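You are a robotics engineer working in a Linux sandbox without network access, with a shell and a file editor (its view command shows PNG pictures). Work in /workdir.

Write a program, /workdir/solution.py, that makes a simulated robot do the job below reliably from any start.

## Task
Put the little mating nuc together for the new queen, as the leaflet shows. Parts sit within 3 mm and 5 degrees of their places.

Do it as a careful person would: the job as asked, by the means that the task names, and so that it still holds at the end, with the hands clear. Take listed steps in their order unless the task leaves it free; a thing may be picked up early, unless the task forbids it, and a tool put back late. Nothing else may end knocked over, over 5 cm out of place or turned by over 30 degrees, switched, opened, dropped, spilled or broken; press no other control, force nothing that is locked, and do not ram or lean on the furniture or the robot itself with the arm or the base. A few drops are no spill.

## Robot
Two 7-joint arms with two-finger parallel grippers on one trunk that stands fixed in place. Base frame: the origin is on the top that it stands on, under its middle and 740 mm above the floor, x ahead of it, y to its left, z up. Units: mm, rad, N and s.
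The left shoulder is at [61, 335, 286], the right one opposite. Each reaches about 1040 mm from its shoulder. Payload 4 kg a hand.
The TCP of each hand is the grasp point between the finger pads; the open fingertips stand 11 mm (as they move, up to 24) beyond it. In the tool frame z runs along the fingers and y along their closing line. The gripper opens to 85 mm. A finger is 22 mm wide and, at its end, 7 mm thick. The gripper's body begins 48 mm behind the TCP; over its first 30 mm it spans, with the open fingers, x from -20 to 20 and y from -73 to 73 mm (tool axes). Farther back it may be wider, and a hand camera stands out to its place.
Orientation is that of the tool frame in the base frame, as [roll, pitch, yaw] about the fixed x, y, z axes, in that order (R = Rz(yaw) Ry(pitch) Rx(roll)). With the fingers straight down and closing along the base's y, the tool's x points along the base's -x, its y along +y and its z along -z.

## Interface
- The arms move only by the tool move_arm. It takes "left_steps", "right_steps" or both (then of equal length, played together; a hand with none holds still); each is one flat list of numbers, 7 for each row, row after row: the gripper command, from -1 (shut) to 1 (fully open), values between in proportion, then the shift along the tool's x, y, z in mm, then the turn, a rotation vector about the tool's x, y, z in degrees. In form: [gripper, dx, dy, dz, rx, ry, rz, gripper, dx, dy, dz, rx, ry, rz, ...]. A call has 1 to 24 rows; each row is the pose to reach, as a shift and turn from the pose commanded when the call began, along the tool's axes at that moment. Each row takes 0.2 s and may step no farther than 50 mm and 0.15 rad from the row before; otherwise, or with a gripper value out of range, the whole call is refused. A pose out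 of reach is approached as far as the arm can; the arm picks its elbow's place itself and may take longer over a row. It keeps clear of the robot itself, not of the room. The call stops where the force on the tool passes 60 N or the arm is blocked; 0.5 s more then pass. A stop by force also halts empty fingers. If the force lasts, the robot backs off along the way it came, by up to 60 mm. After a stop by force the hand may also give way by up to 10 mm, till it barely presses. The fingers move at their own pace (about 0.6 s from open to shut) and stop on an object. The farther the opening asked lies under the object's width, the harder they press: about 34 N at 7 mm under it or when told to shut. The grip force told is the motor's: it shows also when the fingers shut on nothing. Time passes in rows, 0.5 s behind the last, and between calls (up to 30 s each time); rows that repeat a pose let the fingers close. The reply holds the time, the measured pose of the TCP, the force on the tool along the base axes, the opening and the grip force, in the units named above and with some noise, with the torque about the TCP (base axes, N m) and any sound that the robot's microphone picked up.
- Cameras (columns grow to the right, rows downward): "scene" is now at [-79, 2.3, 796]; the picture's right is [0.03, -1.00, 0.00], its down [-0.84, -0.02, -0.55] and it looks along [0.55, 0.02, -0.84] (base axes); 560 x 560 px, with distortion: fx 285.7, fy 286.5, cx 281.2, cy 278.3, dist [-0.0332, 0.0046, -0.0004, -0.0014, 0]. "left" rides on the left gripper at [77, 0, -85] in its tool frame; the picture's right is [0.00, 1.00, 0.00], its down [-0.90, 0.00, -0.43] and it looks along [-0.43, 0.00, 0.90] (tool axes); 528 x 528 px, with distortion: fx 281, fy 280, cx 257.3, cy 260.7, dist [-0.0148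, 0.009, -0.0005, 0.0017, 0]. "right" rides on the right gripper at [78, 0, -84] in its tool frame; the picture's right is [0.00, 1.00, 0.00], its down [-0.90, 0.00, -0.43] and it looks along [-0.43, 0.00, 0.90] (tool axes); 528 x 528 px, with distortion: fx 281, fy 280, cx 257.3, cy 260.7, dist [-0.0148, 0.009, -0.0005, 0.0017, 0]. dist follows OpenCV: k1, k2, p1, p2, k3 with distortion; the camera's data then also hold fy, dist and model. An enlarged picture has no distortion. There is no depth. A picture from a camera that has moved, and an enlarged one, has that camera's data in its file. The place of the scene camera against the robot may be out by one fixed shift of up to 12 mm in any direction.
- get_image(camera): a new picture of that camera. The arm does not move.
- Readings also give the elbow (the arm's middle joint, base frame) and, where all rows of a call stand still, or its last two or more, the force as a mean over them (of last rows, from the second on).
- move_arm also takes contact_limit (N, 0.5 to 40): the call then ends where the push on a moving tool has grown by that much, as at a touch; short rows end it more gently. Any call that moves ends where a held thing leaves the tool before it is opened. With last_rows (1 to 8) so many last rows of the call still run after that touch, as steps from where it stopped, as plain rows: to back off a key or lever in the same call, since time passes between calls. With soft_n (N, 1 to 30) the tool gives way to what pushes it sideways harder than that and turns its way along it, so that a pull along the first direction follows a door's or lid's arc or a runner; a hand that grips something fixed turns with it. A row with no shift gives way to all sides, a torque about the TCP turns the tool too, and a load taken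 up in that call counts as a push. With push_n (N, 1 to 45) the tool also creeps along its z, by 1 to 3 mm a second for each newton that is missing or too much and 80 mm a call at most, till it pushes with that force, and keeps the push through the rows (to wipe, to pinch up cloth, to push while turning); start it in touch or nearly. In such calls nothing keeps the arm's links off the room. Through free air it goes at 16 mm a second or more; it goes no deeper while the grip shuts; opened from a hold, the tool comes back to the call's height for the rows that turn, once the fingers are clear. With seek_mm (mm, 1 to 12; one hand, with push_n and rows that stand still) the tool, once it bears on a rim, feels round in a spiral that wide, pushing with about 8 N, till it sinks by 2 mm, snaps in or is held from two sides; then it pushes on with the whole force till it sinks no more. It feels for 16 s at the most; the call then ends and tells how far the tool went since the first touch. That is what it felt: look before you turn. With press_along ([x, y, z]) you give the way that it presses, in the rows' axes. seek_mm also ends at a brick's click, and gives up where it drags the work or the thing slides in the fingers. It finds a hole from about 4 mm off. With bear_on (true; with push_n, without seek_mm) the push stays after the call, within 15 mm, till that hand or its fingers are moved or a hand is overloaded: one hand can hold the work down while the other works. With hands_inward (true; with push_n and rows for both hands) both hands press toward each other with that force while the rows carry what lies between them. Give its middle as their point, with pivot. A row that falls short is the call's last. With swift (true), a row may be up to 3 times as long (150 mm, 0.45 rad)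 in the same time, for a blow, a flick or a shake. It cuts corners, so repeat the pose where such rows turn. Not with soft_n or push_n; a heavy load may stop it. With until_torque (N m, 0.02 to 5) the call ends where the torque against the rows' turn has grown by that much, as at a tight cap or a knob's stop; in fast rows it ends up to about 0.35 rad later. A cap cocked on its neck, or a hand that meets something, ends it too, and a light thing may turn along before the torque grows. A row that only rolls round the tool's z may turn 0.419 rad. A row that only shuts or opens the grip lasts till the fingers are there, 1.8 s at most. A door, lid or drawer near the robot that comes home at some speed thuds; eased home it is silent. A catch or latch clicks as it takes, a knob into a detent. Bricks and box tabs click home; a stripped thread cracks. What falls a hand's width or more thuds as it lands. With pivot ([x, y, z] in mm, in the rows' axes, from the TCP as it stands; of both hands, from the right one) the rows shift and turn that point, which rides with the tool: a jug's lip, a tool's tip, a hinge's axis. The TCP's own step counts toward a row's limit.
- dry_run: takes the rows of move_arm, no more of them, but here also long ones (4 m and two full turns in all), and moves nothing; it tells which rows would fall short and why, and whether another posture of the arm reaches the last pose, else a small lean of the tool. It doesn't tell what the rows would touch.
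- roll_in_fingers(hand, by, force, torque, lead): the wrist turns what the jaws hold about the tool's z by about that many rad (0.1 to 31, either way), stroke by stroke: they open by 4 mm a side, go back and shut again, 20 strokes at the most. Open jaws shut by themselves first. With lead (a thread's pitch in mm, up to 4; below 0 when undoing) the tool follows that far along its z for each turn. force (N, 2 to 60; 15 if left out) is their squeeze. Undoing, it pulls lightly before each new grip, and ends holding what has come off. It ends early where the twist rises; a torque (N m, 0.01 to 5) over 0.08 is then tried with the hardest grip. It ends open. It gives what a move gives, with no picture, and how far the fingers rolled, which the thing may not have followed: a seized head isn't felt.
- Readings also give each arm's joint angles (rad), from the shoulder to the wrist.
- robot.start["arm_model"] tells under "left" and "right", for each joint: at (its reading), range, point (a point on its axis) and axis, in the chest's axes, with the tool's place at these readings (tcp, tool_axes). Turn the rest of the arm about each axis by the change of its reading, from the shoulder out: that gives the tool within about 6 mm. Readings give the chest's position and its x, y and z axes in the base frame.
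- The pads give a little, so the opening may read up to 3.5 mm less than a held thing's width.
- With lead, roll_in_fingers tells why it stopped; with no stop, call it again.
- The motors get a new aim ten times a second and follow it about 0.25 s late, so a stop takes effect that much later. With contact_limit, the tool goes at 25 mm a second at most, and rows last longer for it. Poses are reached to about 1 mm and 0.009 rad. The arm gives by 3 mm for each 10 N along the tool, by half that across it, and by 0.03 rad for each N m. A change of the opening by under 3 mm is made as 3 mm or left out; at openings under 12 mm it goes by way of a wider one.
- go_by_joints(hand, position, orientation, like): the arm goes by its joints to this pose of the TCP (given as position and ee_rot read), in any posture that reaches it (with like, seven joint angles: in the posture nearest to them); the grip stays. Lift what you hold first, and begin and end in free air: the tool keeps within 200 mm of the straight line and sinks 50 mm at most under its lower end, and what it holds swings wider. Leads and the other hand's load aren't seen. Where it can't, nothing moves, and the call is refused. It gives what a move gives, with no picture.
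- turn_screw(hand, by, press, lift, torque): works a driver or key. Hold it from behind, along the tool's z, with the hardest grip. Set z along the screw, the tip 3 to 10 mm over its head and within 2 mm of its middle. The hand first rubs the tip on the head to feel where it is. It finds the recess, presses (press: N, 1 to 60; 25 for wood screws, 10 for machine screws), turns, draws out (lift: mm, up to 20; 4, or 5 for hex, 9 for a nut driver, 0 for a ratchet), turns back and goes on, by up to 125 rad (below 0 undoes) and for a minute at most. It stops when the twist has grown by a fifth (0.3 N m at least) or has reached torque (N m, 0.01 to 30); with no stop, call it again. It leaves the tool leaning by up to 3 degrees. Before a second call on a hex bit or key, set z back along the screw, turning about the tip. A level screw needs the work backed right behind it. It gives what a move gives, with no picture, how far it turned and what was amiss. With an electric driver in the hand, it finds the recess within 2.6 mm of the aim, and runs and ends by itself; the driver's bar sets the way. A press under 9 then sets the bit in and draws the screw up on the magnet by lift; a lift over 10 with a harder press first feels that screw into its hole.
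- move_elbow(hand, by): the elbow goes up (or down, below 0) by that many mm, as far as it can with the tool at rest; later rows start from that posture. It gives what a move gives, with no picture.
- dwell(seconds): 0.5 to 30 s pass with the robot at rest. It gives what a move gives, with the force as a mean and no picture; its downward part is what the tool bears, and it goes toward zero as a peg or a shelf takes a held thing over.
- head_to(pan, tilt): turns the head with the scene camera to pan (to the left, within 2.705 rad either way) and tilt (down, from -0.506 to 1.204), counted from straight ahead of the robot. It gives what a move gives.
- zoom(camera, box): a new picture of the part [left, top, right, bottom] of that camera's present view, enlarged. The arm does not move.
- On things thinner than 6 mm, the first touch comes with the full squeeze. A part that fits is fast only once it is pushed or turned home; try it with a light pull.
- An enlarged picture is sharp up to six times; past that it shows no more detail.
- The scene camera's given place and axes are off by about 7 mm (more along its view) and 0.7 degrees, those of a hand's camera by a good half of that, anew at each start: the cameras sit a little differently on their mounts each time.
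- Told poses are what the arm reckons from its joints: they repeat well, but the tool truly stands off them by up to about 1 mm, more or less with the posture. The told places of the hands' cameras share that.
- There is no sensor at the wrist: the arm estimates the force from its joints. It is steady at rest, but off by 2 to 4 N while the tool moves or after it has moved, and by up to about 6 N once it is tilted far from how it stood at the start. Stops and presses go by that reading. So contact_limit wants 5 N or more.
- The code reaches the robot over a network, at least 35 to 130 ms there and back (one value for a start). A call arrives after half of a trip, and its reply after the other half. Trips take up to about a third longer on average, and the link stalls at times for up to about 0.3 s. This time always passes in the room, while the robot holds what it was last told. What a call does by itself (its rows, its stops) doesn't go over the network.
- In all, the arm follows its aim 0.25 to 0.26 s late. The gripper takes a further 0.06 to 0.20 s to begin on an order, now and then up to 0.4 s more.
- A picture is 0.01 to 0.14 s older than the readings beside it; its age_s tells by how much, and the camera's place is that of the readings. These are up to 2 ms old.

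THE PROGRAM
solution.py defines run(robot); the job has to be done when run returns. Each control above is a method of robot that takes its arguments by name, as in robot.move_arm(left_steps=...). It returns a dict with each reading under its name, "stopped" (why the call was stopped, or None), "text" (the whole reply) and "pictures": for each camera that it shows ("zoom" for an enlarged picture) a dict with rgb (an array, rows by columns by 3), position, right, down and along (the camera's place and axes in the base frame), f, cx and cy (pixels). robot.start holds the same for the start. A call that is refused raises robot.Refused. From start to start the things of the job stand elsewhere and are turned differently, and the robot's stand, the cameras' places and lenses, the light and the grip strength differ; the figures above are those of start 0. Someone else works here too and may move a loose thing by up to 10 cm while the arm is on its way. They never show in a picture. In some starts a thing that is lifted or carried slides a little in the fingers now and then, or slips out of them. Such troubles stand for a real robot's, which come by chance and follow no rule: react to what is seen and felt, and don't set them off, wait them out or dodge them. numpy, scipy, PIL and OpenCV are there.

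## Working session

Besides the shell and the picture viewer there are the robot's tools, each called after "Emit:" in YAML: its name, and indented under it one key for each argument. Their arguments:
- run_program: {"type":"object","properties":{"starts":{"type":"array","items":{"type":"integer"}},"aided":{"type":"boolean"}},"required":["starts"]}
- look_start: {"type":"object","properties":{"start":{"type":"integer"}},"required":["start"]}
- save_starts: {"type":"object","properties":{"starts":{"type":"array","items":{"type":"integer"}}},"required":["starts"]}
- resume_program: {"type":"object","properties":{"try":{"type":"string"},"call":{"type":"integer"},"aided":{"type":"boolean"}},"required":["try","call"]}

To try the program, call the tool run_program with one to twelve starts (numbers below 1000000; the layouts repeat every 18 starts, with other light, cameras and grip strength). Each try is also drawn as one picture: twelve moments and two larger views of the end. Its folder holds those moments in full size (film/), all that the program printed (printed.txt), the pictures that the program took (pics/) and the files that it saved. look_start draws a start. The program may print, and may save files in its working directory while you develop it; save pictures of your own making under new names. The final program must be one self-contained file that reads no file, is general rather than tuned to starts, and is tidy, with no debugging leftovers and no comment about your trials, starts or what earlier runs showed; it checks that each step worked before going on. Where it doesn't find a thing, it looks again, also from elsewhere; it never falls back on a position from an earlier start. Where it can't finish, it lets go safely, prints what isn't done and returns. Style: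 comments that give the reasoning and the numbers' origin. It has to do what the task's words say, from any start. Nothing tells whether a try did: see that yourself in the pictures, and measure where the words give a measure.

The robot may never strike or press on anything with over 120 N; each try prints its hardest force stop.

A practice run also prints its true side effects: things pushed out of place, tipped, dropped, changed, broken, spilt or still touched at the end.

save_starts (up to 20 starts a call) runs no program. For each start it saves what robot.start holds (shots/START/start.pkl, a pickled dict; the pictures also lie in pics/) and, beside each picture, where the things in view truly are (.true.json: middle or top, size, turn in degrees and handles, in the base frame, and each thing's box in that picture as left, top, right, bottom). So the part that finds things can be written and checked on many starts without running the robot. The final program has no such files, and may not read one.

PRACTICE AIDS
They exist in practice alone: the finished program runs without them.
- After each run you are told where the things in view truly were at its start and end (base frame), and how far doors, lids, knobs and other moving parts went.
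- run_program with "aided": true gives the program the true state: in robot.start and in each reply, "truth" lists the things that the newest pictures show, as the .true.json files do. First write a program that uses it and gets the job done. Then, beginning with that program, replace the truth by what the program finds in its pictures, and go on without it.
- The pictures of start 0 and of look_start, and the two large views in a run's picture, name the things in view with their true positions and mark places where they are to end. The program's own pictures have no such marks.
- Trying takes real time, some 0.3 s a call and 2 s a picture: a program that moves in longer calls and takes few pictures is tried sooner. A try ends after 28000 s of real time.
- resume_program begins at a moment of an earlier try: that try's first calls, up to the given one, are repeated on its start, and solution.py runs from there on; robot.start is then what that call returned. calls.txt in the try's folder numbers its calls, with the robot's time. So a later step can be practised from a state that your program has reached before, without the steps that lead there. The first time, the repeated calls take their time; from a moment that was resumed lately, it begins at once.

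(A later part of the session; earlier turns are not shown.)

```bash
cd /workdir; grep -v "^   best\|view" runs/008_start2/log.txt | cut -c1-230 | sed -n 1,130p
```

```text
#1 t1 l survey n=1 (434.2 150.3 350.2|-180.0 0.0 179.9) err [0.3 0.1 0.2] 0.00 F [ 0.5 -0.1 -0.2] o85.1  
#2 t3 r survey n=3 (498.4 -335.6 350.2|-180.0 0.1 -179.9) err [-0.3  0.1  0.2] 0.11 F [ 1.   1.1 -1.2] o85.1  
#4 t11 r travel<park<survey n=38 (440.2 -420.2 350.3|-179.7 -0.2 -119.9) err [ 0.2 -0.2  0.3] 0.35 F [ 1.8  1.  -0.1] o85.1 [-0.3  0.2 -0.1  1.5  0.   1.4 -1.9] 
#5 t14 l travel<park<survey n=8 (440.0 418.5 350.1|-179.9 -0.1 -120.1) err [ 0.  -1.5  0.1] 0.11 F [ 1.5  0.2 -0.4] o85.1  
#8 t20 l travel<go_and_see<survey n=8 (672.0 233.2 235.4|180.0 -3.4 -119.9) err [-0.   2.8 -0.5] 0.14 F [ 0.2 -0.6  0.4] o85.1  
#10 t23 l travel<go_and_see<survey n=8 (385.6 45.8 279.9|179.8 16.5 -120.2) err [-0.1  0.5  0.3] 0.25 F [ 0.8 -0.5  0.6] o85.1  
#13 t31 l travel<go_and_see<survey n=31 (402.3 123.4 218.8|179.9 16.4 120.1) err [-1.4 -0.5 -0.1] 0.19 F [ 0.  -1.6  1.2] o85.1 [ 0.9  0.2  0.5  2.  -0.4  0.8 -2.2] 
#15 t34 l travel<park<survey n=8 (440.5 420.1 350.5|-179.9 -0.1 119.8) err [0.5 0.1 0.5] 0.31 F [ 1.8 -0.5  0.1] o85.1  
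#18 t44 r travel<go_and_see<survey n=42 (301.8 -163.5 236.4|179.5 -3.7 -150.0) err [-0.3 -0.5  0. ] 0.54 F [ 1.4  2.  -2.2] o85.1 [-0.3  0.2 -1.   2.   0.2  1.1  2.9] 
#20 t47 r travel<go_and_see<survey n=6 (363.4 67.9 280.1|-179.8 16.4 -150.1) err [ 1.  -0.5 -0.3] 0.29 F [ 1.2  1.8 -1.1] o85.1  
#22 t51 r travel<go_and_see<survey n=16 (417.7 129.4 220.2|179.8 16.5 89.9) err [-0.1  1.6  0.4] 0.20 F [-1.5 -0.5 -1.6] o85.1 [ 0.9  1.  -0.3  0.7  0.4  1.8  0.5] 
mounts (-3.3 -7.7 6.8|-0.4 0.6 0.4)[-0.01 -0.06] (4.1 1.0 2.9|0.0 -0.3 0.1)[-0.15  0.03] (-2.8 2.8 1.6|-0.0 0.0 0.4)[-0.08 -0.04]
==== install queen excluder
== plan queen excluder left w 12 28 cost 0.0 (0.0 0.0 101.5|180.0 0.0 -90.0) lean 2 0.3s
#24 t82 r travel<park<pick n=13 (438.7 -419.8 349.7|-180.0 0.0 90.1) err [-1.3  0.2 -0.3] 0.08 F [-0.9  2.5 -1.5] o85.1 [-0.3  0.2 -0.1  1.5  0.   1.4  1.8] 
#26 t88 l travel<pick n=21 (280.4 -271.9 165.0|178.0 -0.5 -45.0) err [1.  0.2 0.1] 0.17 F [ 1.4 -1.3  1.3] o28.0 [ 1.2  0.9 -0.1  0.9  0.   1.3 -0.4] 
   track queen excluder 0.66 True d2.0 (275.2 -276.1 8.7|-0.4 2.1 45.0)  inbody (-388.1 -90.7 -1.4|-0.4 2.0 -10.9)
#28 t88 l shift_to<close_on<pick n=1 (278.6 -270.4 164.4|177.8 -0.8 -44.7) err [ 0.3  0.9 -0.6] 0.52 F [ 1.8 -0.3  0.8] o28.0  
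#29 t89 l shift_to<close_on<pick n=1 (278.1 -271.5 165.3|178.1 -0.3 -45.3) err [-0.2 -0.2  0.3] 0.38 F [1.8 0.1 0.7] o28.0  
#30 t90 l shift_to<close_on<pick n=2 (277.3 -272.3 132.0|178.0 -0.4 -44.8) err [-0.4  0.1 -0.1] 0.21 F [1.5 0.2 0.2] o28.0  
#31 t91 l shift_to<close_on<pick n=1 (277.5 -271.9 132.1|177.9 -0.5 -44.8) err [-0.2  0.5  0. ] 0.23 F [1.4 0.  0. ] o28.0  
#32 t92 l shift_to<close_on<pick n=1 (277.7 -272.9 132.1|177.9 -0.5 -45.3) err [ 0.  -0.5  0. ] 0.33 F [ 1.1 -0.2 -0.4] o28.0  
#33 t93 l feel_to<close_on<pick n=5 (277.7 -272.4 109.5|178.0 -0.4 -44.8) err [ 0.5  0.6 -0.6] 0.22 F [1.2 0.1 0.6] o28.0  
#34 t94 l shift_to<close_on<pick n=1 (277.0 -273.8 111.1|177.9 -0.5 -45.3) err [-0.2 -0.8  1. ] 0.33 F [1.4 0.6 0.3] o28.0  
#35 t95 l shift_to<close_on<pick n=1 (277.2 -272.6 109.9|177.9 -0.5 -44.8) err [-0.   0.4 -0.2] 0.23 F [0.5 0.6 0.6] o28.0  
#36 t96 l shift_to<close_on<pick n=1 (277.2 -272.5 109.7|177.9 -0.5 -44.8) err [-0.   0.5 -0.4] 0.23 F [0.7 0.5 0.9] o28.0  
#37 t98 l jaws<close_on<pick n=1 (277.5 -273.4 110.4|178.1 -0.2 -44.7) err [ 0.3 -0.9  0.7] 0.40 F [ 1.4 -1.2  2.7] o12.0  
#38 t99 l feel_to<pick n=4 (277.5 -272.7 124.2|178.1 -0.1 -44.8) err [ 0.   0.7 -1.2] 0.13 F [ 1.1 -0.3 -0.8] o12.0  
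#39 t100 l travel<pick n=1 (277.4 -273.3 135.4|178.1 -0.1 -44.8) err [-0.1  0.1  0. ] 0.13 F [ 1.7 -0.9 -0.7] o12.0  
   track queen excluder 0.48 True d1.4  slid (-1.3 0.4 0.2|-0.1 0.3 0.1) inbody (-388.7 -90.5 24.0|-0.3 1.9 -10.8)
#41 t104 l travel<insert n=14 (433.6 117.7 240.3|179.9 0.4 -34.3) err [-0.6  0.2 -0.8] 0.25 F [ 0.9 -0.8 -1.4] o12.0 [ 0.5  0.4  0.   1.6 -0.   1.1  0.1] 
   track queen excluder 0.44 True d0.3  slid (-1.4 0.4 0.3|-0.1 0.3 0.0) inbody (25.4 -0.0 129.2|0.2 0.1 -0.3)
   track nuc body 0.54 True d0.8 (417.6 96.3 9.7|-0.0 -0.0 55.9) 
#43 t106 l shift_to<seat_part<insert n=1 (432.1 119.5 241.2|-179.8 0.0 -33.8) err [-1.4  2.1 -0.3] 0.39 F [ 1.2 -1.  -0.7] o12.0  
#44 t107 l shift_to<seat_part<insert n=1 (433.8 116.9 242.0|-179.7 -0.1 -34.3) err [ 0.3 -0.5  0.5] 0.45 F [ 1.  -1.4  0.3] o12.0  
#45 t108 l shift_to<seat_part<insert n=1 (433.8 117.9 241.9|179.9 0.3 -33.8) err [0.3 0.5 0.4] 0.40 F [ 1.3 -1.5  0.7] o12.0  
#46 t110 l feel_to<try_entry<seat_part<insert n=6 (433.3 117.5 213.8|179.9 0.3 -34.3) err [-0.2  0.1 -0.7] 0.29 F [1.  0.8 1.1] o12.0  
   track queen excluder 0.45 True d0.3  slid (-1.5 0.4 0.5|-0.2 0.2 0.0) inbody (25.1 -0.6 102.5|0.3 0.3 -0.2)
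   track nuc body 0.51 True d0.5 (417.5 96.1 9.9|-0.0 -0.1 55.9) 
#49 t111 l shift_to<try_entry<seat_part<insert n=1 (432.2 118.0 214.9|-179.4 0.2 -34.3) err [-1.1  1.1 -0.1] 0.44 F [ 1.  -0.2  0.1] o12.0  
#50 t112 l shift_to<try_entry<seat_part<insert n=1 (433.3 117.4 214.6|-179.8 -0.1 -33.8) err [-0.   0.5 -0.4] 0.40 F [0.8 0.3 1.1] o12.0  
#51 t113 l shift_to<try_entry<seat_part<insert n=1 (433.5 116.1 214.3|-179.7 0.4 -34.1) err [ 0.2 -0.8 -0.7] 0.25 F [ 0.9 -0.2  0.2] o12.0  
#52 t114 l feel_to<try_entry<seat_part<insert n=5 (433.3 117.2 200.9|-179.7 0.3 -34.1) err [-0.1  0.2  0.9] 0.14 F [0.9 0.3 0.6] o12.0  
   track queen excluder 0.45 True d0.2  slid (-1.5 0.4 0.6|-0.1 0.3 0.0) inbody (26.1 -0.8 89.0|0.2 -0.1 0.0)
   track nuc body 0.47 True d0.5 (417.6 96.1 9.6|-0.1 -0.1 55.9) 
#54 t116 l shift_to<try_entry<seat_part<insert n=1 (432.4 118.1 199.8|179.9 -0.1 -34.1) err [-0.9  0.9  0.1] 0.38 F [ 1.2  0.  -1. ] o12.0  
#55 t116 l shift_to<try_entry<seat_part<insert n=1 (433.4 116.9 199.7|-179.7 0.3 -34.1) err [ 0.1 -0.3 -0. ] 0.20 F [ 1.3  0.5 -0.8] o12.0  
#56 t117 l shift_to<try_entry<seat_part<insert n=1 (433.5 117.0 199.7|-179.7 0.3 -34.1) err [ 0.2 -0.2 -0. ] 0.20 F [ 1.3  0.5 -0.7] o12.0  
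#57 t119 l feel_to<try_entry<seat_part<insert n=5 (433.1 117.5 185.7|179.9 -0.1 -34.1) err [-0.2  0.3 -0. ] 0.38 F [ 2.8 -0.6  0.5] o12.0  
   track queen excluder 0.45 True d0.1  slid (-1.5 0.4 0.5|-0.1 0.2 0.0) inbody (25.6 -0.7 74.4|-0.0 0.2 0.0)
   track nuc body 0.46 True d0.2 (417.6 96.3 9.7|-0.1 -0.1 55.9) 
#59 t120 l shift_to<try_entry<seat_part<insert n=1 (432.8 118.5 185.3|179.9 -0.1 -34.1) err [-0.5  1.2 -0.5] 0.36 F [ 2.7 -1.   0.3] o12.0  
#60 t121 l shift_to<try_entry<seat_part<insert n=1 (432.8 117.1 185.3|-179.4 -0.1 -34.1) err [-0.5 -0.2 -0.5] 0.52 F [ 1.7  0.3 -0.7] o12.0  
#61 t122 l shift_to<try_entry<seat_part<insert n=1 (433.1 116.9 186.2|-179.7 0.3 -34.1) err [-0.2 -0.4  0.4] 0.22 F [ 1.8 -0.5 -0.3] o12.0  
#62 t124 l feel_to<try_entry<seat_part<insert n=12 (433.3 117.2 126.6|-179.7 0.4 -34.1) err [ 0.2  0.3 -0.2] 0.11 F [ 1.  -1.2  0.4] o12.0  
#63 t126 l feel_to<try_entry<seat_part<insert n=3 (433.2 117.4 122.8|-179.7 0.3 -34.1) err [-0.1  0.2  0.2] 0.11 F [ 1.1 -1.4  0.6] o12.0  
   track queen excluder 0.40 True d0.3  slid (-1.5 0.4 0.5|0.1 0.2 -0.0) inbody (26.0 -0.1 11.2|0.4 -0.2 0.0)
   track nuc body 0.44 True d0.8 (417.5 95.7 9.6|-0.2 0.1 55.8) 
#65 t127 l jaws<let_go<insert n=1 (433.2 117.5 122.8|-179.7 0.3 -34.1) err [-0.7  1.1 -0.1] 0.21 F [ 1.4 -1.4  0.5] o17.1  
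#66 t128 l let_go<insert n=4 (433.2 117.1 178.2|-179.7 0.3 -34.1) err [-0.1  0.   0.4] 0.00 F [ 1.6 -0.4  1.3] o17.1  
   track nuc body 0.49 True d0.7 (417.7 96.1 9.8|-0.1 -0.0 55.9) 
   track queen excluder 0.56 True d0.4 (432.4 117.7 20.7|0.2 -0.3 55.8)  inbody (26.1 -0.0 10.9|0.3 -0.2 -0.1)
==== install feeder
== plan feeder left w 12 28 cost 0.0 (0.0 0.0 88.5|180.0 0.0 0.0) lean 0 0.1s
#68 t132 l travel<pick n=10 (210.5 -122.5 153.2|179.7 0.0 43.8) err [-1.   0.6 -0.2] 0.20 F [1.3 0.6 0.8] o28.0 [ 1.4  0.6  0.3  1.6 -0.2  1.  -1.8] 
   track feeder 0.52 True d1.2 (210.7 -123.3 9.5|0.3 0.3 43.9)  inbody (-297.8 48.2 -0.0|0.3 0.3 -11.9)
#70 t133 l shift_to<close_on<pick n=1 (211.3 -123.2 152.7|180.0 0.5 43.8) err [-0.3  0.1 -0.3] 0.40 F [ 0.9 -0.7  1. ] o28.0  
#71 t134 l shift_to<close_on<pick n=2 (210.8 -122.9 120.1|-179.4 0.1 44.3) err [-0.6  0.4  0.1] 0.52 F [1.5 0.2 1.5] o28.0  
#72 t134 l shift_to<close_on<pick n=1 (211.9 -123.4 120.2|-179.9 0.4 43.8) err [ 0.5 -0.1  0.2] 0.26 F [0.9 0.2 1. ] o28.0  
#73 t135 l shift_to<close_on<pick n=1 (211.9 -123.4 120.4|-179.9 0.4 43.8) err [ 0.5 -0.1  0.4] 0.26 F [1.1 0.2 1. ] o28.0  
#74 t137 l feel_to<close_on<pick n=5 (210.6 -123.0 97.3|-179.5 0.1 43.8) err [-0.7  0.3 -0.7] 0.33 F [ 2.4 -0.6  0.9] o28.0  
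#75 t138 l shift_to<close_on<pick n=1 (211.5 -123.0 98.4|-179.5 0.2 44.3) err [0.2 0.3 0.4] 0.44 F [ 1.7 -0.9  0.7] o28.0  
#76 t138 l shift_to<close_on<pick n=1 (211.6 -123.8 97.9|-179.9 0.5 43.8) err [ 0.3 -0.5 -0.1] 0.33 F [ 2.2 -0.1  0.8] o28.0  
#77 t139 l shift_to<close_on<pick n=1 (211.5 -123.7 98.1|-179.9 0.5 43.8) err [ 0.2 -0.4  0.1] 0.33 F [ 1.8 -0.2  0.9] o28.0  
#78 t140 l jaws<close_on<pick n=1 (209.9 -123.2 98.2|-179.8 -0.1 43.9) err [-1.6  0.5  0.1] 0.65 F [1.  0.8 0.3] o12.0  
#79 t142 l feel_to<pick n=4 (210.7 -122.8 113.0|-179.9 0.0 43.9) err [ 0.8  0.4 -0.2] 0.16 F [ 0.5  0.  -3.4] o12.0  
#80 t142 l travel<pick n=1 (209.9 -123.7 123.2|-179.9 0.0 43.8) err [ 0.  -0.5  0. ] 0.20 F [ 1.3 -0.6 -2.2] o12.0  
   track feeder 0.57 True d1.1  slid (0.5 0.5 0.5|0.2 -0.5 -0.2) inbody (-298.8 48.0 24.7|0.5 0.7 -11.9)
#82 t146 l travel<insert n=13 (450.4 149.6 229.6|179.6 -0.8 55.6) err [-1.6  1.4  0.7] 0.31 F [ 1.9  0.5 -1.6] o12.0 [ 0.8  0.4  0.5  1.7 -0.2  1.1 -1.2] 
   track feeder 0.58 True d0.2  slid (0.5 0.4 0.6|0.1 -0.4 -0.1) inbody (63.7 1.4 131.0|-0.1 -0.1 -0.1)
   track nuc body 0.46 True d0.9 (417.4 95.6 9.8|0.0 0.1 56.0) 
#84 t148 l shift_to<seat_part<insert n=1 (452.0 147.6 228.9|-179.9 -0.4 56.1) err [-0.3 -0.5  0.1] 0.29 F [ 1.1  0.5 -1.6] o12.0  
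#85 t148 l shift_to<seat_part<insert n=1 (451.6 148.7 228.1|-179.9 -0.4 56.1) err [-0.7  0.6 -0.7] 0.29 F [ 1.5  0.  -1.1] o12.0  
#86 t149 l shift_to<seat_part<insert n=1 (452.5 147.8 229.6|179.4 -0.3 55.6) err [ 0.2 -0.3  0.8] 0.57 F [ 1.6  0.9 -0.5] o12.0  
#87 t151 l feel_to<try_entry<seat_part<insert n=6 (452.2 148.5 200.9|-179.9 -0.4 56.0) err [-0.1  0.4 -0.9] 0.23 F [ 0.6 -0.9  0.6] o12.0  
   track feeder 0.61 True d0.1  slid (0.5 0.4 0.6|0.1 -0.4 -0.1) inbody (63.8 0.1 103.0|0.3 0.1 0.1)
   track nuc body 0.44 True d0.6 (417.5 95.9 9.6|0.1 0.1 55.9) 
#90 t153 l shift_to<try_entry<seat_part<insert n=1 (451.5 148.1 201.3|-179.9 -0.4 55.6) err [-1.1 -0.1 -0.2] 0.26 F [ 1.7 -0.6 -0.4] o12.0  
#91 t154 l shift_to<try_entry<seat_part<insert n=1 (452.3 148.0 202.0|-180.0 -0.3 55.6) err [-0.3 -0.2  0.5] 0.16 F [ 1.4 -1.1 -0.7] o12.0  
#92 t154 l shift_to<try_entry<seat_part<insert n=1 (453.7 148.1 201.3|179.7 0.0 56.1) err [ 1.1 -0.1 -0.2] 0.52 F [ 0.7 -0.6  0.4] o12.0  
#93 t156 l feel_to<try_entry<seat_part<insert n=6 (452.4 148.5 183.8|180.0 -0.3 55.6) err [-0.2  0.3 -0.7] 0.14 F [ 0.5 -2.1 -1.5] o12.0  
   track feeder 0.44 True d0.9  slid (0.6 0.4 0.3|0.1 -1.0 -0.1) inbody (62.4 -0.4 85.8|0.1 0.7 -0.2)
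   track nuc body 0.52 True d0.4 (417.7 95.6 9.6|0.0 0.1 55.9) 
#95 t158 l shift_to<try_entry<seat_part<insert n=1 (452.2 148.0 184.5|179.9 -1.1 56.1) err [-0.4  0.2  0.2] 0.37 F [ 1.5 -1.6 -0.6] o12.0  
#96 t158 l shift_to<try_entry<seat_part<insert n=1 (452.2 148.0 184.8|179.9 -1.0 55.6) err [-0.4  0.2  0.5] 0.17 F [ 1.4 -1.2 -1. ] o12.0  
#97 t159 l shift_to<try_entry<seat_part<insert n=1 (452.3 146.9 183.5|179.9 -1.0 55.6) err [-0.3 -0.9 -0.8] 0.17 F [ 1.1 -1.1 -0.9] o12.0  
#98 t163 l feel_to<try_entry<seat_part<insert n=15 (452.7 147.2 113.7|179.9 -1.0 55.6) err [0.4 0.3 0.4] 0.00 F [ 1.7 -0.3  0.6] o12.0  
#99 t164 l feel_to<try_entry<seat_part<insert n=3 (453.3 147.0 110.4|-180.0 -1.0 55.6) err [ 0.6 -0.2  0.7] 0.13 F [ 2.3 -0.3  2.1] o12.0  
   track feeder 0.22 True d1.2  slid (0.3 0.2 0.7|-0.0 -0.3 -0.0) inbody (64.0 -1.1 12.0|0.0 -0.6 -0.3)
   track nuc body 0.62 True d0.3 (417.6 95.5 9.6|0.1 0.1 55.9) 
#101 t165 l jaws<let_go<insert n=1 (453.0 147.1 109.3|-180.0 -1.0 55.6) err [-0.7  0.  -1.4] 0.18 F [ 1.7 -0.2  2.1] o16.5  
#102 t167 l let_go<insert n=3 (452.1 147.1 165.3|179.9 -1.0 55.6) err [-0.4  0.8  1. ] 0.13 F [2.2 0.9 0.8] o16.8  
   track nuc body 0.50 True d0.4 (417.6 95.7 9.5|0.0 0.1 55.9) 
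   track feeder 0.29 True d1.4 (454.4 148.3 20.7|0.1 -0.2 55.7)  inbody (64.1 -1.0 11.3|0.1 -0.3 -0.2)
==== install comb frame
== plan comb frame right w 12 28 cost 0.0 (0.0 0.0 94.5|180.0 0.0 90.0) lean 0 0.2s
#104 t170 l travel<park<pick n=8 (437.1 418.9 349.1|-179.9 -0.2 55.9) err [-2.9 -1.1 -0.9] 0.45 F [ 1.1  0.3 -0.1] o16.8  
#105 t173 r travel<pick n=8 (400.1 -154.3 158.9|179.6 0.4 135.0) err [ 0.5 -0.7  0.1] 0.34 F [-0.1  2.5 -1.4] o28.0  
   track comb frame 0.56 True d0.6 (400.8 -153.3 9.2|-0.2 -0.4 44.9)  inbody (-215.7 -125.7 -0.7|-0.2 -0.5 -11.0)
#107 t174 r shift_to<close_on<pick n=1 (399.3 -153.3 158.9|179.6 -0.2 135.0) err [-0.4  0.2  0.3] 0.41 F [ 1.7  1.6 -1.5] o28.0  
#108 t175 r shift_to<close_on<pick n=2 (400.0 -153.9 125.4|179.7 0.6 134.9) err [ 0.  -0.4 -0.2] 0.40 F [ 1.2  0.9 -0.5] o28.0  
#109 t177 r shift_to<close_on<pick n=1 (399.9 -152.5 125.8|179.7 -0.1 135.0) err [-0.1  1.   0.2] 0.36 F [ 1.3 -0.4 -1.5] o28.0  
#110 t178 r shift_to<close_on<pick n=1 (399.8 -153.7 125.7|179.4 0.2 135.0) err [-0.2 -0.2  0.1] 0.27 F [ 0.9  0.  -1.5] o28.0  
#111 t179 r feel_to<close_on<pick n=5 (400.1 -153.7 103.3|179.7 0.5 134.9) err [-0.  -0.3 -0.4] 0.29 F [ 0.   2.1 -1. ] o28.0  
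#112 t180 r shift_to<close_on<pick n=1 (400.2 -153.6 103.7|-179.9 0.2 134.9) err [ 0.1 -0.2  0. ] 0.45 F [-0.2  2.5 -0.7] o28.0  
#113 t181 r shift_to<close_on<pick n=1 (400.3 -153.7 103.8|179.4 0.2 134.9) err [ 0.2 -0.3  0.1] 0.26 F [ 0.1  2.3 -1.4] o28.0  
#114 t182 r jaws<close_on<pick n=1 (400.2 -153.6 104.1|179.4 0.2 134.9) err [-0.1  0.1  0.3] 0.00 F [ 0.1  2.2 -1.3] o12.0  
#115 t183 r feel_to<pick n=4 (400.5 -153.3 119.1|179.4 0.2 134.9) err [0.3 0.3 0. ] 0.00 F [ 0.2  1.6 -3.4] o12.0  
#116 t184 r travel<pick n=1 (400.3 -153.7 129.3|179.3 0.2 134.9) err [ 0.1 -0.1  0.2] 0.11 F [ 1.1  0.6 -3.2] o12.0  
   track comb frame 0.52 True d0.7  slid (0.0 -0.6 0.1|-0.1 0.2 -0.1) inbody (-215.5 -126.0 25.0|-0.1 -0.8 -10.9)
#118 t187 r travel<insert n=9 (377.6 37.3 233.6|179.9 0.0 145.5) err [-0.3  0.4  0.4] 0.48 F [-0.3  1.6 -0.6] o12.0 [ 0.6  0.5 -0.5  1.5  0.2  1.2  1.5] 
   track comb frame 0.42 True d0.6  slid (-0.4 -0.6 0.3|-0.1 0.5 -0.1) inbody (-71.2 0.8 129.2|0.4 -0.2 -0.3)
   track nuc body 0.46 True d0.6 (418.0 95.8 9.3|0.1 0.1 55.9) 
#120 t188 r shift_to<seat_part<insert n=1 (377.9 36.0 232.6|-179.6 0.4 146.1) err [-0.2 -0.9 -0.5] 0.42 F [-0.4  1.8 -0.4] o12.0  
#121 t189 r shift_to<seat_part<insert n=1 (378.2 37.0 233.8|179.9 0.4 145.6) err [0.1 0.1 0.7] 0.32 F [ 0.7  1.4 -0.6] o12.0  
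#122 t190 r shift_to<seat_part<insert n=1 (377.6 37.1 232.2|-180.0 0.4 145.7) err [-0.5  0.2 -0.9] 0.15 F [ 0.6  1.6 -0.5] o12.0  
#123 t194 r feel_to<try_entry<seat_part<insert n=17 (378.2 36.4 149.4|-180.0 0.4 145.7) err [ 0.3 -0.5  0.3] 0.15 F [-1.1  2.5 -0.1] o12.0  
   track comb frame 0.43 True d1.5  slid (-0.4 -0.5 0.4|-0.1 1.3 0.0) inbody (-72.0 0.4 45.0|0.7 -0.1 -0.2)
   track nuc body 0.29 True d0.8 (418.7 95.6 9.6|0.1 0.0 55.8) 
#126 t196 r shift_to<try_entry<seat_part<insert n=1 (378.4 36.5 149.4|-179.8 1.4 146.0) err [-0.  -0.2 -0.1] 0.26 F [ 0.   2.3 -0.4] o12.0  
```

```bash
cd /workdir; for s in 0 1 2 3 7 11 13; do echo "--- $s"; python lg.py 008_start$s | cut -c1-140; done
```

```text
--- 0
0 queen excluder t 93 146 entries 5 
1 feeder t 149 163 entries 0 'the feeder has left the fingers'
2 feeder t 164 259 entries 0 'there is no way to take the feeder and put it in'
3 feeder t 263 377 entries 0 'the feeder is nowhere to be seen'
--- 1
0 queen excluder t 74 117 entries 5 
1 feeder t 120 157 entries 4 
2 comb frame t 160 197 entries 4 
3 comb frame t 200 235 entries 4 
4 comb frame t 239 279 entries 4 
5 vent slide t 283 424 entries 31 'the vent slide does not go in'
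6 vent slide t 425 509 entries 19 'the vent slide may not sit right'
7 entrance slide t 512 642 entries 27 'the entrance slide does not go in'
8 entrance slide t 642 749 entries 24 'the entrance slide does not go in'
9 entrance slide t 750 778 entries 4 'the entrance slide may not sit right'
10 vent slide t 782 871 entries 8 
--- 2
0 queen excluder t 82 128 entries 5 
1 feeder t 132 167 entries 4 
2 comb frame t 170 207 entries 4 
3 comb frame t 210 245 entries 4 
4 comb frame t 251 290 entries 4 
5 vent slide t 294 382 entries 4 'the vent slide may not sit right'
6 entrance slide t 386 460 entries 4 
7 vent slide t 463 533 entries 11 
8 crown board t 536 596 entries 9 
9 cork t 600 631 entries 3 
10 cell plug t 633 713 entries 9 'the cell plug may not sit right'
11 cell plug t 715 718 entries 0 
12 roof t 725 854 entries 30 'the roof does not go in'
13 roof t 858 971 entries 30 'the roof does not go in'
14 roof t 974 1106 entries 30 'the roof does not go in'
--- 3
--- 7
0 queen excluder t 94 134 entries 5 
1 feeder t 137 169 entries 0 'there is no way to take the feeder and put it in'
2 feeder t 172 180 entries 0 'there is no way to take the feeder and put it in'
3 feeder t 183 190 entries 0 'there is no way to take the feeder and put it in'
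--- 11
0 crown board t 88 219 entries 15 
1 cork t 222 275 entries 3 
2 cell plug t 278 291 entries 3 'the cell plug may not sit right'
--- 13
0 queen excluder t 76 117 entries 5 
1 feeder t 120 143 entries 0 'the left hand got no proper grip on the feeder'
2 feeder t 145 164 entries 0 'there is no way to take the feeder and put it in'
3 feeder t 168 224 entries 4 
4 comb frame t 228 312 entries 14 'the comb frame does not go in'
5 comb frame t 313 377 entries 13 'the comb frame does not go in'
6 comb frame t 378 458 entries 16 'the comb frame may not sit right'
7 comb frame t 461 475 entries 0 'the comb frame has left the fingers'
8 comb frame t 478 529 entries 4 
```

```bash
cd /workdir; ls runs/008_start0 | grep -v "^[vs][0-9]"; cat tab.py; python tab.py 2>/dev/null | head -60
```

```text
calls.txt
film
film.png
log.txt
pics
printed.txt
solution.py
survey.pk
import json,glob,pickle
import collections
T=collections.defaultdict(list)
for s in range(18):
    seen={}
    for c in ['scene','left','right']:
        for t in json.load(open(f'shots/{s}/pics/000_{c}.true.json'))['things']:
            seen[(t['name'],tuple(t['centre']))]=t
    for k,t in seen.items(): T[t['name']].append((s,t))
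for n,l in T.items():
    print(n)
    for s,t in l: print('  ',s,t['centre'],t['size'],t['yaw'],t['tilt'],t['foot_top_z'],{k:v for k,v in t.items() if k not in('name','centre','size','yaw','tilt','foot_top_z','box')})
for s in range(18):
    d=pickle.load(open(f'shots/{s}/start.pkl','rb'))
    print(s,d['left_position'],d['right_position'],d['head pan, tilt'],d['pictures']['scene']['position'],d['pictures']['scene']['f'],d['pictures']['left']['f'],d['pictures']['left']['rgb'].shape)
nuc body
   0 [438.0, 57.0, 63.0] [216.0, 144.0, 107.0] 45.0 0 [9.0, 116.0] {}
   1 [503.0, 34.0, 63.0] [216.0, 144.0, 107.0] 45.0 0 [9.0, 116.0] {}
   2 [421.0, 95.0, 63.0] [216.0, 144.0, 107.0] 56.0 0 [9.0, 116.0] {}
   3 [386.0, -45.0, 63.0] [216.0, 144.0, 107.0] 157.0 0 [9.0, 116.0] {}
   4 [442.0, 76.0, 63.0] [216.0, 144.0, 107.0] 45.0 0 [9.0, 116.0] {}
   5 [438.0, 57.0, 63.0] [216.0, 144.0, 107.0] 45.0 0 [9.0, 116.0] {}
   6 [450.0, 55.0, 63.0] [216.0, 144.0, 107.0] 47.0 0 [9.0, 116.0] {}
   7 [419.0, 0.0, 63.0] [216.0, 144.0, 107.0] 90.0 0 [9.0, 116.0] {}
   8 [438.0, 57.0, 63.0] [216.0, 144.0, 107.0] 45.0 0 [9.0, 116.0] {}
   9 [419.0, 100.0, 63.0] [216.0, 144.0, 107.0] 90.0 0 [9.0, 116.0] {}
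   10 [438.0, 57.0, 63.0] [216.0, 144.0, 107.0] 45.0 0 [9.0, 116.0] {}
   11 [411.0, 34.0, 63.0] [216.0, 144.0, 107.0] -54.0 0 [9.0, 116.0] {}
   12 [423.0, 66.0, 63.0] [216.0, 144.0, 107.0] -178.0 0 [9.0, 116.0] {}
   13 [419.0, 88.0, 63.0] [216.0, 144.0, 107.0] 48.0 0 [9.0, 116.0] {}
   14 [423.0, 82.0, 63.0] [216.0, 144.0, 107.0] 79.0 0 [9.0, 116.0] {}
   15 [461.0, 59.0, 63.0] [216.0, 144.0, 107.0] -148.0 0 [9.0, 116.0] {}
   16 [438.0, 65.0, 63.0] [216.0, 144.0, 107.0] -176.0 0 [9.0, 116.0] {}
   17 [391.0, 3.0, 63.0] [216.0, 144.0, 107.0] -104.0 0 [9.0, 116.0] {}
queen excluder
   0 [277.0, -275.0, 52.0] [12.0, 106.0, 85.0] 45.0 2 [9.0, 94.0] {}
   1 [277.0, -275.0, 52.0] [12.0, 106.0, 85.0] 45.0 2 [9.0, 94.0] {}
   2 [277.0, -275.0, 52.0] [12.0, 106.0, 85.0] 45.0 2 [9.0, 94.0] {}
   3 [699.0, -218.0, 52.0] [12.0, 106.0, 85.0] 135.0 2 [9.0, 94.0] {}
   4 [283.0, -257.0, 52.0] [12.0, 106.0, 85.0] 45.0 2 [9.0, 94.0] {}
   5 [277.0, -275.0, 52.0] [12.0, 106.0, 85.0] 45.0 2 [9.0, 94.0] {}
   6 [303.0, -283.0, 52.0] [12.0, 106.0, 85.0] 47.0 2 [9.0, 94.0] {}
   7 [540.0, -348.0, 52.0] [12.0, 106.0, 85.0] 90.0 2 [9.0, 94.0] {}
   8 [277.0, -275.0, 52.0] [12.0, 106.0, 85.0] 45.0 2 [9.0, 94.0] {}
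   9 [540.0, -248.0, 52.0] [12.0, 106.0, 85.0] 90.0 2 [9.0, 94.0] {}
   10 [277.0, -275.0, 52.0] [12.0, 106.0, 85.0] 45.0 2 [9.0, 94.0] {}
   11 [277.0, -275.0, 52.0] [12.0, 106.0, 85.0] 45.0 2 [9.0, 94.0] {}
   12 [551.0, -243.0, 52.0] [12.0, 106.0, 85.0] 91.0 2 [9.0, 94.0] {}
   13 [289.0, -264.0, 52.0] [12.0, 106.0, 85.0] 46.0 2 [9.0, 94.0] {}
   14 [544.0, -240.0, 52.0] [12.0, 106.0, 85.0] 91.0 2 [9.0, 94.0] {}
   15 [277.0, -275.0, 52.0] [12.0, 106.0, 85.0] 45.0 2 [9.0, 94.0] {}
   16 [540.0, -248.0, 52.0] [12.0, 106.0, 85.0] 90.0 2 [9.0, 94.0] {}
   17 [540.0, -348.0, 52.0] [12.0, 106.0, 85.0] 90.0 2 [9.0, 94.0] {}
fondant feeder
   0 [211.0, -114.0, 46.0] [56.0, 104.0, 74.0] 69.0 0 [9.0, 83.0] {}
   1 [178.0, -113.0, 46.0] [56.0, 104.0, 74.0] -58.0 0 [9.0, 83.0] {}
   2 [211.0, -122.0, 46.0] [56.0, 104.0, 74.0] -136.0 0 [9.0, 83.0] {}
   3 [517.0, -254.0, 46.0] [56.0, 104.0, 74.0] -25.0 0 [9.0, 83.0] {}
   4 [189.0, -154.0, 46.0] [56.0, 104.0, 74.0] 100.0 0 [9.0, 83.0] {}
   5 [139.0, -83.0, 46.0] [56.0, 104.0, 74.0] 38.0 0 [9.0, 83.0] {}
   6 [186.0, -152.0, 46.0] [56.0, 104.0, 74.0] 33.0 0 [9.0, 83.0] {}
   7 [379.0, -372.0, 46.0] [56.0, 104.0, 74.0] -117.0 0 [9.0, 83.0] {}
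   8 [166.0, -129.0, 46.0] [56.0, 104.0, 74.0] -53.0 0 [9.0, 83.0] {}
   9 [374.0, -213.0, 46.0] [56.0, 104.0, 74.0] -172.0 0 [9.0, 83.0] {}
   10 [167.0, -34.0, 44.0] [56.0, 104.0, 74.0] 49.0 9 [0.0, 89.0] {}
   11 [160.0, -81.0, 46.0] [56.0, 104.0, 74.0] 13.0 0 [9.0, 83.0] {}
   12 [387.0, -212.0, 46.0] [56.0, 104.0, 74.0] -113.0 0 [9.0, 83.0] {}
   13 [146.0, -56.0, 44.0] [56.0, 104.0, 74.0] -50.0 15 [-1.0, 89.0] {}
   14 [404.0, -141.0, 46.0] [56.0, 104.0, 74.0] 92.0 0 [9.0, 83.0] {}
   15 [179.0, -71.0, 46.0] [56.0, 104.0, 74.0] 36.0 0 [9.0, 83.0] {}
   16 [408.0, -266.0, 46.0] [56.0, 104.0, 74.0] 52.0 0 [9.0, 83.0] {}
   17 [400.0, -306.0, 46.0] [56.0, 104.0, 74.0] 119.0 0 [9.0, 83.0] {}
comb frame
   0 [400.0, -152.0, 48.0] [12.0, 120.0, 78.0] 45.0 0 [9.0, 87.0] {}
   0 [359.0, -193.0, 48.0] [12.0, 120.0, 78.0] 45.0 0 [9.0, 87.0] {}
```

```bash
cd /workdir; python lg.py 008_start1 5-6 70 | cut -c1-220
```

```text
vent slide
== plan vent slide right w 14 30 cost 0.4 (0.0 -15.5 86.5|180.0 0.0 -90.0) lean 2 0.3s
#212 t286 r travel n=11 err [ 0.6 -0.2 -0.3] 0.32 F [-1.1 0.8 0.9] o30.1  v50r 0.50 d1.6 (536.9 -72.2 8.4|1.5 0.3 45.1) inbody (-51.3 -101.2 -0.9|1.4 0.1 -0.3)
#219 t292 r feel_to n=5 err [-0.6 -0.6 0.2] 0.35 F [ 0.9 0.8 -0.9] o30.1 
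#223 t296 r jaws n=1 err [ 0.1 0. -0.1] 0.00 F [1. 0.9 0.4] o14.0 
#224 t297 r feel_to n=4 err [0.6 0. 0.7] 0.11 F [ 1. 0. -1.7] o14.0 
#225 t298 r travel n=1 err [-0.4 -0.3 -0.8] 0.11 F [-1.9 1.5 -1.1] o14.0  v51r 0.39 d5.2 slid (-4.2 -1.5 2.6|0.1 1.6 0.1) inbody (-51.6 -99.0 36.0|0.2 0.1 -0.4)
#227 t300 r travel n=8 err [-0.3 2.4 -0.3] 0.21 F [-1.8 1.2 -0.5] o14.0  v52r 0.30 d1.4 slid (-4.9 -0.8 3.5|0.1 1.6 0.0) inbody (46.6 -71.9 122.1|0.0 0.2 0.1) |b 0.34 d2.0
#232 t307 r feel_to n=15 err [-0.5 -0.4 -1.4] 0.27 F [ 1.8 1.3 -0.6] o14.0  v53r v54r 0.32 d3.7 slid (-2.4 -2.0 1.1|0.1 1.0 0.0) inbody (46.8 -73.1 54.4|0.7 0.0 0.4) |b 0.35 d0.9
#238 t312 r feel_to n=5 err [-0.3 1.5 0.2] 0.34 F [-0.3 4.2 0.2] o14.0  v55r 0.22 d3.4 slid (-4.0 -0.3 3.5|0.0 1.0 0.0) inbody (45.6 -68.0 37.8|0.3 -0.1 -0.0) |b 0.28 d0.7
#240 t314 r rise_to n=3 err [ 1.2 -0.3 -0.1] 0.81 F [-1.7 0.3 -0.7] o14.0  v56r 0.31 d1.2 slid (-4.7 -0.9 4.0|0.1 1.3 0.1) inbody (44.8 -70.8 58.1|-0.5 0.3 0.4) |b 0.39 d2.7
#245 t318 r feel_to n=2 err [-0.4 -0.1 -1.4] 0.24 F [ 0. 1.6 -0.7] o14.0  v57r v58r 0.32 d2.8 slid (-3.2 -2.1 2.0|0.0 1.2 0.0) inbody (47.5 -73.0 54.2|0.1 0.0 -0.1) |b 0.36 d0.5
#251 t323 r feel_to n=5 err [-0.6 1.3 0.3] 0.61 F [0.2 2.7 1. ] o14.0  v59r 0.30 d5.7 slid (-5.9 -0.5 6.7|0.0 1.3 0.0) inbody (46.0 -66.8 36.1|0.2 -0.5 -0.2) |b 0.31 d0.6
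#253 t325 r rise_to n=3 err [ 1.3 -0.1 -0.8] 0.58 F [-0.4 1.4 -0.5] o14.0  v60r 0.33 d1.5 slid (-6.6 -0.7 7.9|0.1 1.2 0.0) inbody (44.4 -68.2 57.3|0.0 0.1 -0.1) |b 0.40 d0.7
#258 t329 r feel_to n=2 err [-0.1 0.6 -0.5] 0.45 F [ 0.3 0.8 -1.8] o14.0  v61r v62r 0.35 d7.8 slid (-2.6 -2.1 1.3|0.0 0.9 0.0) inbody (47.9 -74.0 59.4|0.2 0.1 -0.4) |b 0.35 d0.9
#264 t334 r feel_to n=5 err [-0.4 1.1 0.3] 0.68 F [ 1.3 2.8 -0.1] o14.0  v63r 0.28 d5.4 slid (-4.7 -0.6 6.0|0.0 0.8 0.0) inbody (46.2 -67.4 35.8|0.4 -0.5 -0.1) |b 0.33 d0.6
#266 t336 r rise_to n=3 err [-0.5 1.3 0.2] 0.37 F [ 0. 1.3 -0.3] o14.0  v64r 0.33 d1.7 slid (-5.8 -0.7 7.2|0.1 0.9 0.0) inbody (45.2 -66.5 58.1|0.0 -0.2 0.0) |b 0.38 d0.4 v65r 0.30 d1.4 slid (-6.8 -0.6 8.2|0.1 1.1 0.0) i
#275 t344 r feel_to n=2 err [ 0.1 -0.1 0.7] 0.14 F [-1.2 0.7 -0.6] o14.0  v66r v67r 0.33 d8.1 slid (-2.7 -2.1 1.4|0.0 0.9 0.0) inbody (47.3 -76.0 60.9|0.4 0.3 0.1) |b 0.36 d0.4
#281 t349 r feel_to n=4 err [-0.2 1.9 1.2] 0.52 F [-0.7 3.7 0.5] o14.0  v68r 0.29 d6.0 slid (-5.4 -0.6 6.5|0.0 1.0 0.0) inbody (46.1 -67.2 36.2|0.4 -0.3 -0.0) |b 0.30 d0.5
#283 t350 r rise_to n=3 err [ 1.6 1.3 -0.9] 0.64 F [ 0.9 2. -0.4] o14.0  v69r 0.30 d1.4 slid (-6.3 -0.6 7.6|0.1 0.9 0.0) inbody (46.8 -68.1 57.1|0.1 -0.2 0.2) |b 0.35 d0.5
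#288 t355 r feel_to n=2 err [-0.1 -0.2 0.2] 0.44 F [-0.1 2.3 -0.7] o14.0  v70r v71r 0.32 d7.3 slid (-2.9 -2.0 1.3|0.0 1.0 0.0) inbody (48.7 -75.4 59.4|-0.0 -0.1 -0.3) |b 0.37 d0.4
#294 t360 r feel_to n=5 err [-0.8 1. 0.8] 0.37 F [-1.1 2. 1. ] o14.0  v72r 0.28 d6.1 slid (-5.5 -0.5 6.5|0.0 1.0 0.0) inbody (46.0 -66.6 35.6|0.4 -0.2 0.1) |b 0.34 d0.6
#296 t362 r rise_to n=3 err [ 1.4 0.6 -1.4] 0.67 F [ 1.6 1. -0.7] o14.0  v73r 0.33 d1.5 slid (-6.4 -0.5 7.6|0.1 0.9 0.0) inbody (46.1 -68.5 56.9|0.1 -0.1 0.2) |b 0.38 d0.3
#301 t366 r feel_to n=2 err [ 0.3 0. -0.1] 0.29 F [-1.1 -0.7 -2.9] o14.0  v74r v75r 0.29 d1.8 slid (-7.6 -0.5 8.8|0.1 1.5 0.0) inbody (46.3 -71.1 51.7|-0.5 -0.2 -0.2) |b 0.37 d0.3
#307 t371 r feel_to n=5 err [ 0.2 -0.2 0.3] 0.62 F [ 0.2 0.8 -1.1] o14.0  v76r 0.30 d0.8 slid (-7.9 -0.3 9.3|0.0 1.3 0.0) inbody (44.9 -71.9 39.8|-0.1 0.3 0.3) |b 0.32 d0.5
#309 t372 r rise_to n=2 err [ 0.2 1.8 -0.3] 0.08 F [ 0.5 0.5 -0.5] o14.0  v77r 0.28 d1.3 slid (-8.8 -0.3 10.1|0.0 2.3 0.0) inbody (44.6 -72.7 57.8|-1.0 0.2 0.4) |b 0.36 d0.8
#314 t377 r feel_to n=2 err [-0.2 -0.1 -0.3] 0.35 F [0.4 1.5 1.1] o14.0  v78r v79r 0.29 d1.2 slid (-9.2 -0.2 10.5|0.1 1.7 0.0) inbody (45.4 -68.7 52.9|0.8 0.4 0.0) |b 0.36 d0.9
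#320 t382 r feel_to n=5 err [ 0. -0.8 -0.5] 0.32 F [-1. 2.2 0.9] o14.0  v80r 0.29 d0.5 slid (-9.1 -0.1 10.6|0.0 2.0 -0.0) inbody (45.8 -71.0 39.3|-0.2 0.1 -0.3) |b 0.31 d1.3
#322 t383 r rise_to n=2 err [0.3 2.2 0.5] 0.23 F [-0.1 2.1 -2.2] o14.0  v81r 0.35 d0.6 slid (-9.0 -0.1 10.7|0.0 1.6 0.0) inbody (46.1 -70.2 59.4|0.0 0.2 0.1) |b 0.37 d0.9
#327 t387 r feel_to n=2 err [ 0.8 -0.4 -0.2] 0.23 F [ 0.7 1.2 -0.8] o14.0  v82r v83r 0.30 d0.8 slid (-8.8 -0.2 10.2|0.0 1.8 0.0) inbody (46.3 -73.8 53.4|0.0 0.2 -0.1) |b 0.36 d0.4
#333 t392 r feel_to n=5 err [-0.1 -0.4 0.2] 0.23 F [ 0. 1.2 -1.7] o14.0  v84r 0.30 d0.2 slid (-8.7 -0.1 10.2|0.0 1.6 0.0) inbody (45.5 -72.2 40.6|0.3 0.1 0.2) |b 0.34 d0.7
#335 t394 r rise_to n=2 err [ 1.4 2.1 -0.6] 0.18 F [-0.5 0.8 -0.9] o14.0  v85r 0.31 d0.2 slid (-8.8 -0.2 10.3|0.0 1.8 0.0) inbody (46.2 -72.9 58.2|0.1 0.1 0.4) |b 0.36 d0.6
#340 t398 r feel_to n=2 err [ 0.2 -1.1 -0.6] 0.50 F [-0.5 1.7 0.3] o14.0  v86r v87r 0.29 d0.4 slid (-8.7 -0.2 10.0|0.0 1.7 0.0) inbody (47.4 -72.1 53.1|0.2 -0.1 0.4) |b 0.34 d0.6
#346 t403 r feel_to n=5 err [-0.7 -1.4 0.7] 0.25 F [ 0.6 0.6 -0.4] o14.0  v88r 0.32 d0.3 slid (-8.6 -0.0 10.1|-0.0 1.6 0.0) inbody (45.9 -71.8 40.9|0.2 0.2 0.2) |b 0.34 d0.6
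#348 t405 r rise_to n=2 err [0.3 2.3 0.1] 0.27 F [ 0.8 1. -1.2] o14.0  v89r 0.31 d0.5 slid (-8.5 -0.1 10.2|0.0 1.3 0.0) inbody (46.4 -71.3 59.3|0.3 0.3 0.4) |b 0.34 d0.5
#353 t409 r feel_to n=2 err [0.1 0. 0.4] 0.36 F [ 0.2 1.3 -1.4] o14.0  v90r v91r 0.32 d0.5 slid (-8.6 -0.2 10.0|0.0 1.7 0.0) inbody (44.9 -71.5 53.1|-0.2 -0.1 0.3) |b 0.37 d0.5
#359 t414 r feel_to n=5 err [ 0.6 -0.2 0.1] 0.43 F [-0.4 0.8 0.3] o14.0  v92r 0.30 d0.3 slid (-8.7 -0.1 10.1|0.0 1.8 0.0) inbody (45.1 -71.7 40.3|0.2 -0.1 -0.3) |b 0.34 d0.7
#364 t419 r feel_to n=6 err [ 0.3 -0.5 -0.5] 0.00 F [ 1.3 1. -0.1] o14.0 
#365 t420 r feel_to n=3 err [-0.1 -0.1 0. ] 0.00 F [ 0.9 0.8 -0.8] o14.0  v93r 0.18 d0.2 slid (-8.5 0.0 10.0|0.0 1.6 -0.0) inbody (45.2 -70.7 6.6|0.3 0.0 -0.0) |b 0.26 d1.0
#367 t422 r rise_to n=6 err [0.2 1.9 0.7] 0.21 F [0.5 1.1 0. ] o14.0 
#368 t424 r rise_to n=7 err [ 0.2 0.4 -0.1] 0.00 F [-0.3 0.8 -1.6] o14.0 
!!!! Trouble('the vent slide does not go in')

vent slide
#369 t425 r travel n=1 err [-0.2 -0.6 -1. ] 0.24 F [-1.2 1.2 -0.9] o14.0  v94r 0.36 d0.7 slid (-9.1 0.1 10.2|0.0 1.6 -0.0) inbody (45.8 -73.7 122.1|0.2 -0.0 -0.2) |b 0.33 d2.2
#374 t432 r feel_to n=14 err [-0.3 0.3 -0.2] 0.37 F [-0.2 0.8 -1.3] o14.0  v95r v96r 0.32 d0.6 slid (-8.7 -0.1 10.1|0.0 1.7 0.0) inbody (46.3 -70.9 53.4|0.4 -0.0 0.3) |b 0.37 d0.7
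#380 t437 r feel_to n=5 err [-0.4 -0.1 -0.7] 0.46 F [ 1.5 0.7 -1.3] o14.0  v97r 0.31 d0.3 slid (-8.7 -0.0 10.2|0.0 1.8 0.0) inbody (45.2 -71.5 39.7|-0.0 0.4 0.4) |b 0.28 d1.0
#382 t439 r rise_to n=2 err [0.2 1.7 0.5] 0.17 F [ 1.4 0.8 -0.2] o14.0  v98r 0.33 d0.5 slid (-8.6 -0.0 10.2|-0.0 1.4 0.0) inbody (44.7 -71.0 59.5|0.2 0.4 0.6) |b 0.38 d0.6
#387 t443 r feel_to n=2 err [0.6 0.4 0.6] 0.14 F [-0.4 1.9 0.4] o14.0  v99r v100r 0.30 d0.6 slid (-8.5 -0.1 9.9|0.0 1.6 0.0) inbody (47.1 -72.1 54.0|-0.2 0.1 -0.0) |b 0.33 d0.6
#393 t448 r feel_to n=5 err [-0.2 -0.2 -1.2] 0.27 F [-0.5 2.5 1. ] o14.0  v101r 0.29 d0.1 slid (-8.4 -0.0 9.9|0.0 1.6 -0.0) inbody (45.6 -70.8 39.2|0.4 0.1 -0.0) |b 0.33 d0.4
#398 t453 r feel_to n=6 err [-0.3 0.4 0.2] 0.06 F [ 0.5 2. -0.4] o14.0 
#399 t454 r feel_to n=3 err [ 0. 0.1 -0.2] 0.08 F [ 0.2 1.6 -0.7] o14.0  v102r 0.16 d0.2 slid (-8.4 0.0 9.9|0.0 1.5 -0.0) inbody (45.7 -70.9 7.4|0.2 0.4 0.0) |b 0.31 d1.2
#401 t456 r rise_to n=6 err [ 0.1 2.1 -0.3] 0.20 F [-0.2 1. -0.7] o14.0  v103r 0.32 d0.2 slid (-8.5 -0.0 10.1|-0.0 1.4 0.0) inbody (45.3 -70.7 58.6|0.0 0.4 -0.1) |b 0.36 d0.9
#406 t460 r feel_to n=2 err [-0.1 0.2 0.3] 0.40 F [ 0.5 1.6 -1.4] o14.0  v104r v105r 0.32 d0.3 slid (-8.5 -0.1 9.9|-0.0 1.6 0.0) inbody (46.1 -71.3 53.5|-0.4 0.1 -0.0) |b 0.36 d1.1
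#412 t465 r feel_to n=5 err [-0.1 0.2 1.2] 0.52 F [ 0.6 0.6 -1.1] o14.0  v106r 0.29 d0.2 slid (-8.4 -0.1 10.0|0.0 1.4 0.0) inbody (46.5 -70.0 41.4|0.3 -0.3 0.3) |b 0.35 d1.3
#417 t470 r feel_to n=6 err [-0.4 0.1 0.5] 0.00 F [-0.2 0.3 -2.1] o14.0 
#418 t472 r feel_to n=3 err [0.4 0.2 0.2] 0.00 F [-0.3 0.1 -1.8] o14.0  v107r 0.25 d0.3 slid (-8.2 -0.0 9.8|-0.0 1.5 0.0) inbody (46.3 -71.6 7.9|-0.3 0.1 0.1) |b 0.34 d1.1
#420 t474 r rise_to n=6 err [-0.4 2. -0.1] 0.20 F [-0.4 0.8 -1.6] o14.0  v108r 0.31 d0.5 slid (-8.5 -0.0 10.0|0.0 1.4 -0.0) inbody (45.6 -70.6 58.5|-0.3 0.1 -0.1) |b 0.36 d1.1
#425 t478 r feel_to n=2 err [ 0.2 0.5 -0. ] 0.39 F [-0.1 0.8 -0.5] o14.0  v109r v110r 0.30 d0.5 slid (-8.4 -0.1 9.7|0.0 1.6 0.0) inbody (46.7 -72.9 52.9|-0.4 0.1 0.0) |b 0.37 d0.7
#431 t483 r feel_to n=5 err [-0.2 -0.2 -0.5] 0.25 F [-0.1 1.2 -2.7] o14.0  v111r 0.31 d0.3 slid (-8.4 0.1 9.8|-0.0 1.7 -0.0) inbody (45.5 -71.8 39.9|0.3 0.2 -0.1) |b 0.29 d0.7
#436 t488 r feel_to n=6 err [0.5 0. 0. ] 0.00 F [-0.9 1.3 -1.9] o14.0 
#437 t489 r feel_to n=3 err [0.3 0. 0.7] 0.00 F [-0.6 2. -2.3] o14.0  v112r 0.17 d0.4 slid (-8.2 -0.0 9.8|-0.0 1.3 0.0) inbody (47.0 -71.2 7.6|0.5 0.1 0.2) |b 0.29 d0.9
#439 t492 r rise_to n=6 err [-0.2 2.1 0. ] 0.23 F [-0.3 0.7 -2.2] o14.0  v113r 0.33 d0.2 slid (-8.3 -0.0 9.9|-0.0 1.4 0.0) inbody (46.3 -71.1 59.2|0.4 0.1 -0.1) |b 0.37 d1.1
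#443 t495 r feel_to n=2 err [ 0.4 -0.2 0.1] 0.38 F [-1.3 1.1 -2.2] o14.0  v114r v115r 0.30 d0.5 slid (-8.4 -0.1 9.7|0.0 1.7 0.0) inbody (47.7 -71.5 53.2|0.0 -0.2 0.0) |b 0.36 d0.5
#449 t500 r feel_to n=5 err [ 0.2 -0.2 0.3] 0.40 F [-0.3 2.7 -1.1] o14.0  v116r 0.29 d0.2 slid (-8.2 -0.1 9.8|-0.0 1.5 0.0) inbody (47.4 -72.3 40.3|0.1 -0.3 -0.1) |b 0.35 d0.4
#454 t505 r feel_to n=6 err [-0.2 0.2 0.3] 0.06 F [ 1.5 0.4 -1.8] o14.0 
#455 t506 r feel_to n=3 err [-0.1 0.3 1. ] 0.11 F [ 1.6 -0.5 -1.4] o14.0  v117r 0.35 d0.2 slid (-8.1 -0.0 9.7|-0.0 1.4 0.0) inbody (48.0 -71.6 8.3|-0.2 -0.1 0.0) |b 0.29 d1.1
#457 t508 r jaws<let_go n=1 err [ 0.1 1.9 -0.1] 0.19 F [ 1.6 -0.5 -1.3] o18.7 
#458 t509 r let_go n=4 err [ 0.1 -0.5 -0.1] 0.00 F [ 0.1 1.4 -1. ] o18.7  v118r |b 0.37 d0.8 0.00 False d0.0 (585.2 15.0 17.8|-0.2 -0.1 44.2) inbody (48.0 -71.8 7.8|-0.1 -0.1 -0.0)/workdir/lg.py:17: DeprecationWarning: 'count' is passed as positional argument
  if re.match(r'#\d+ t',l) and 'full' not in sys.argv: l=re.sub(r'\([^)]*\) ','',l,1)
```

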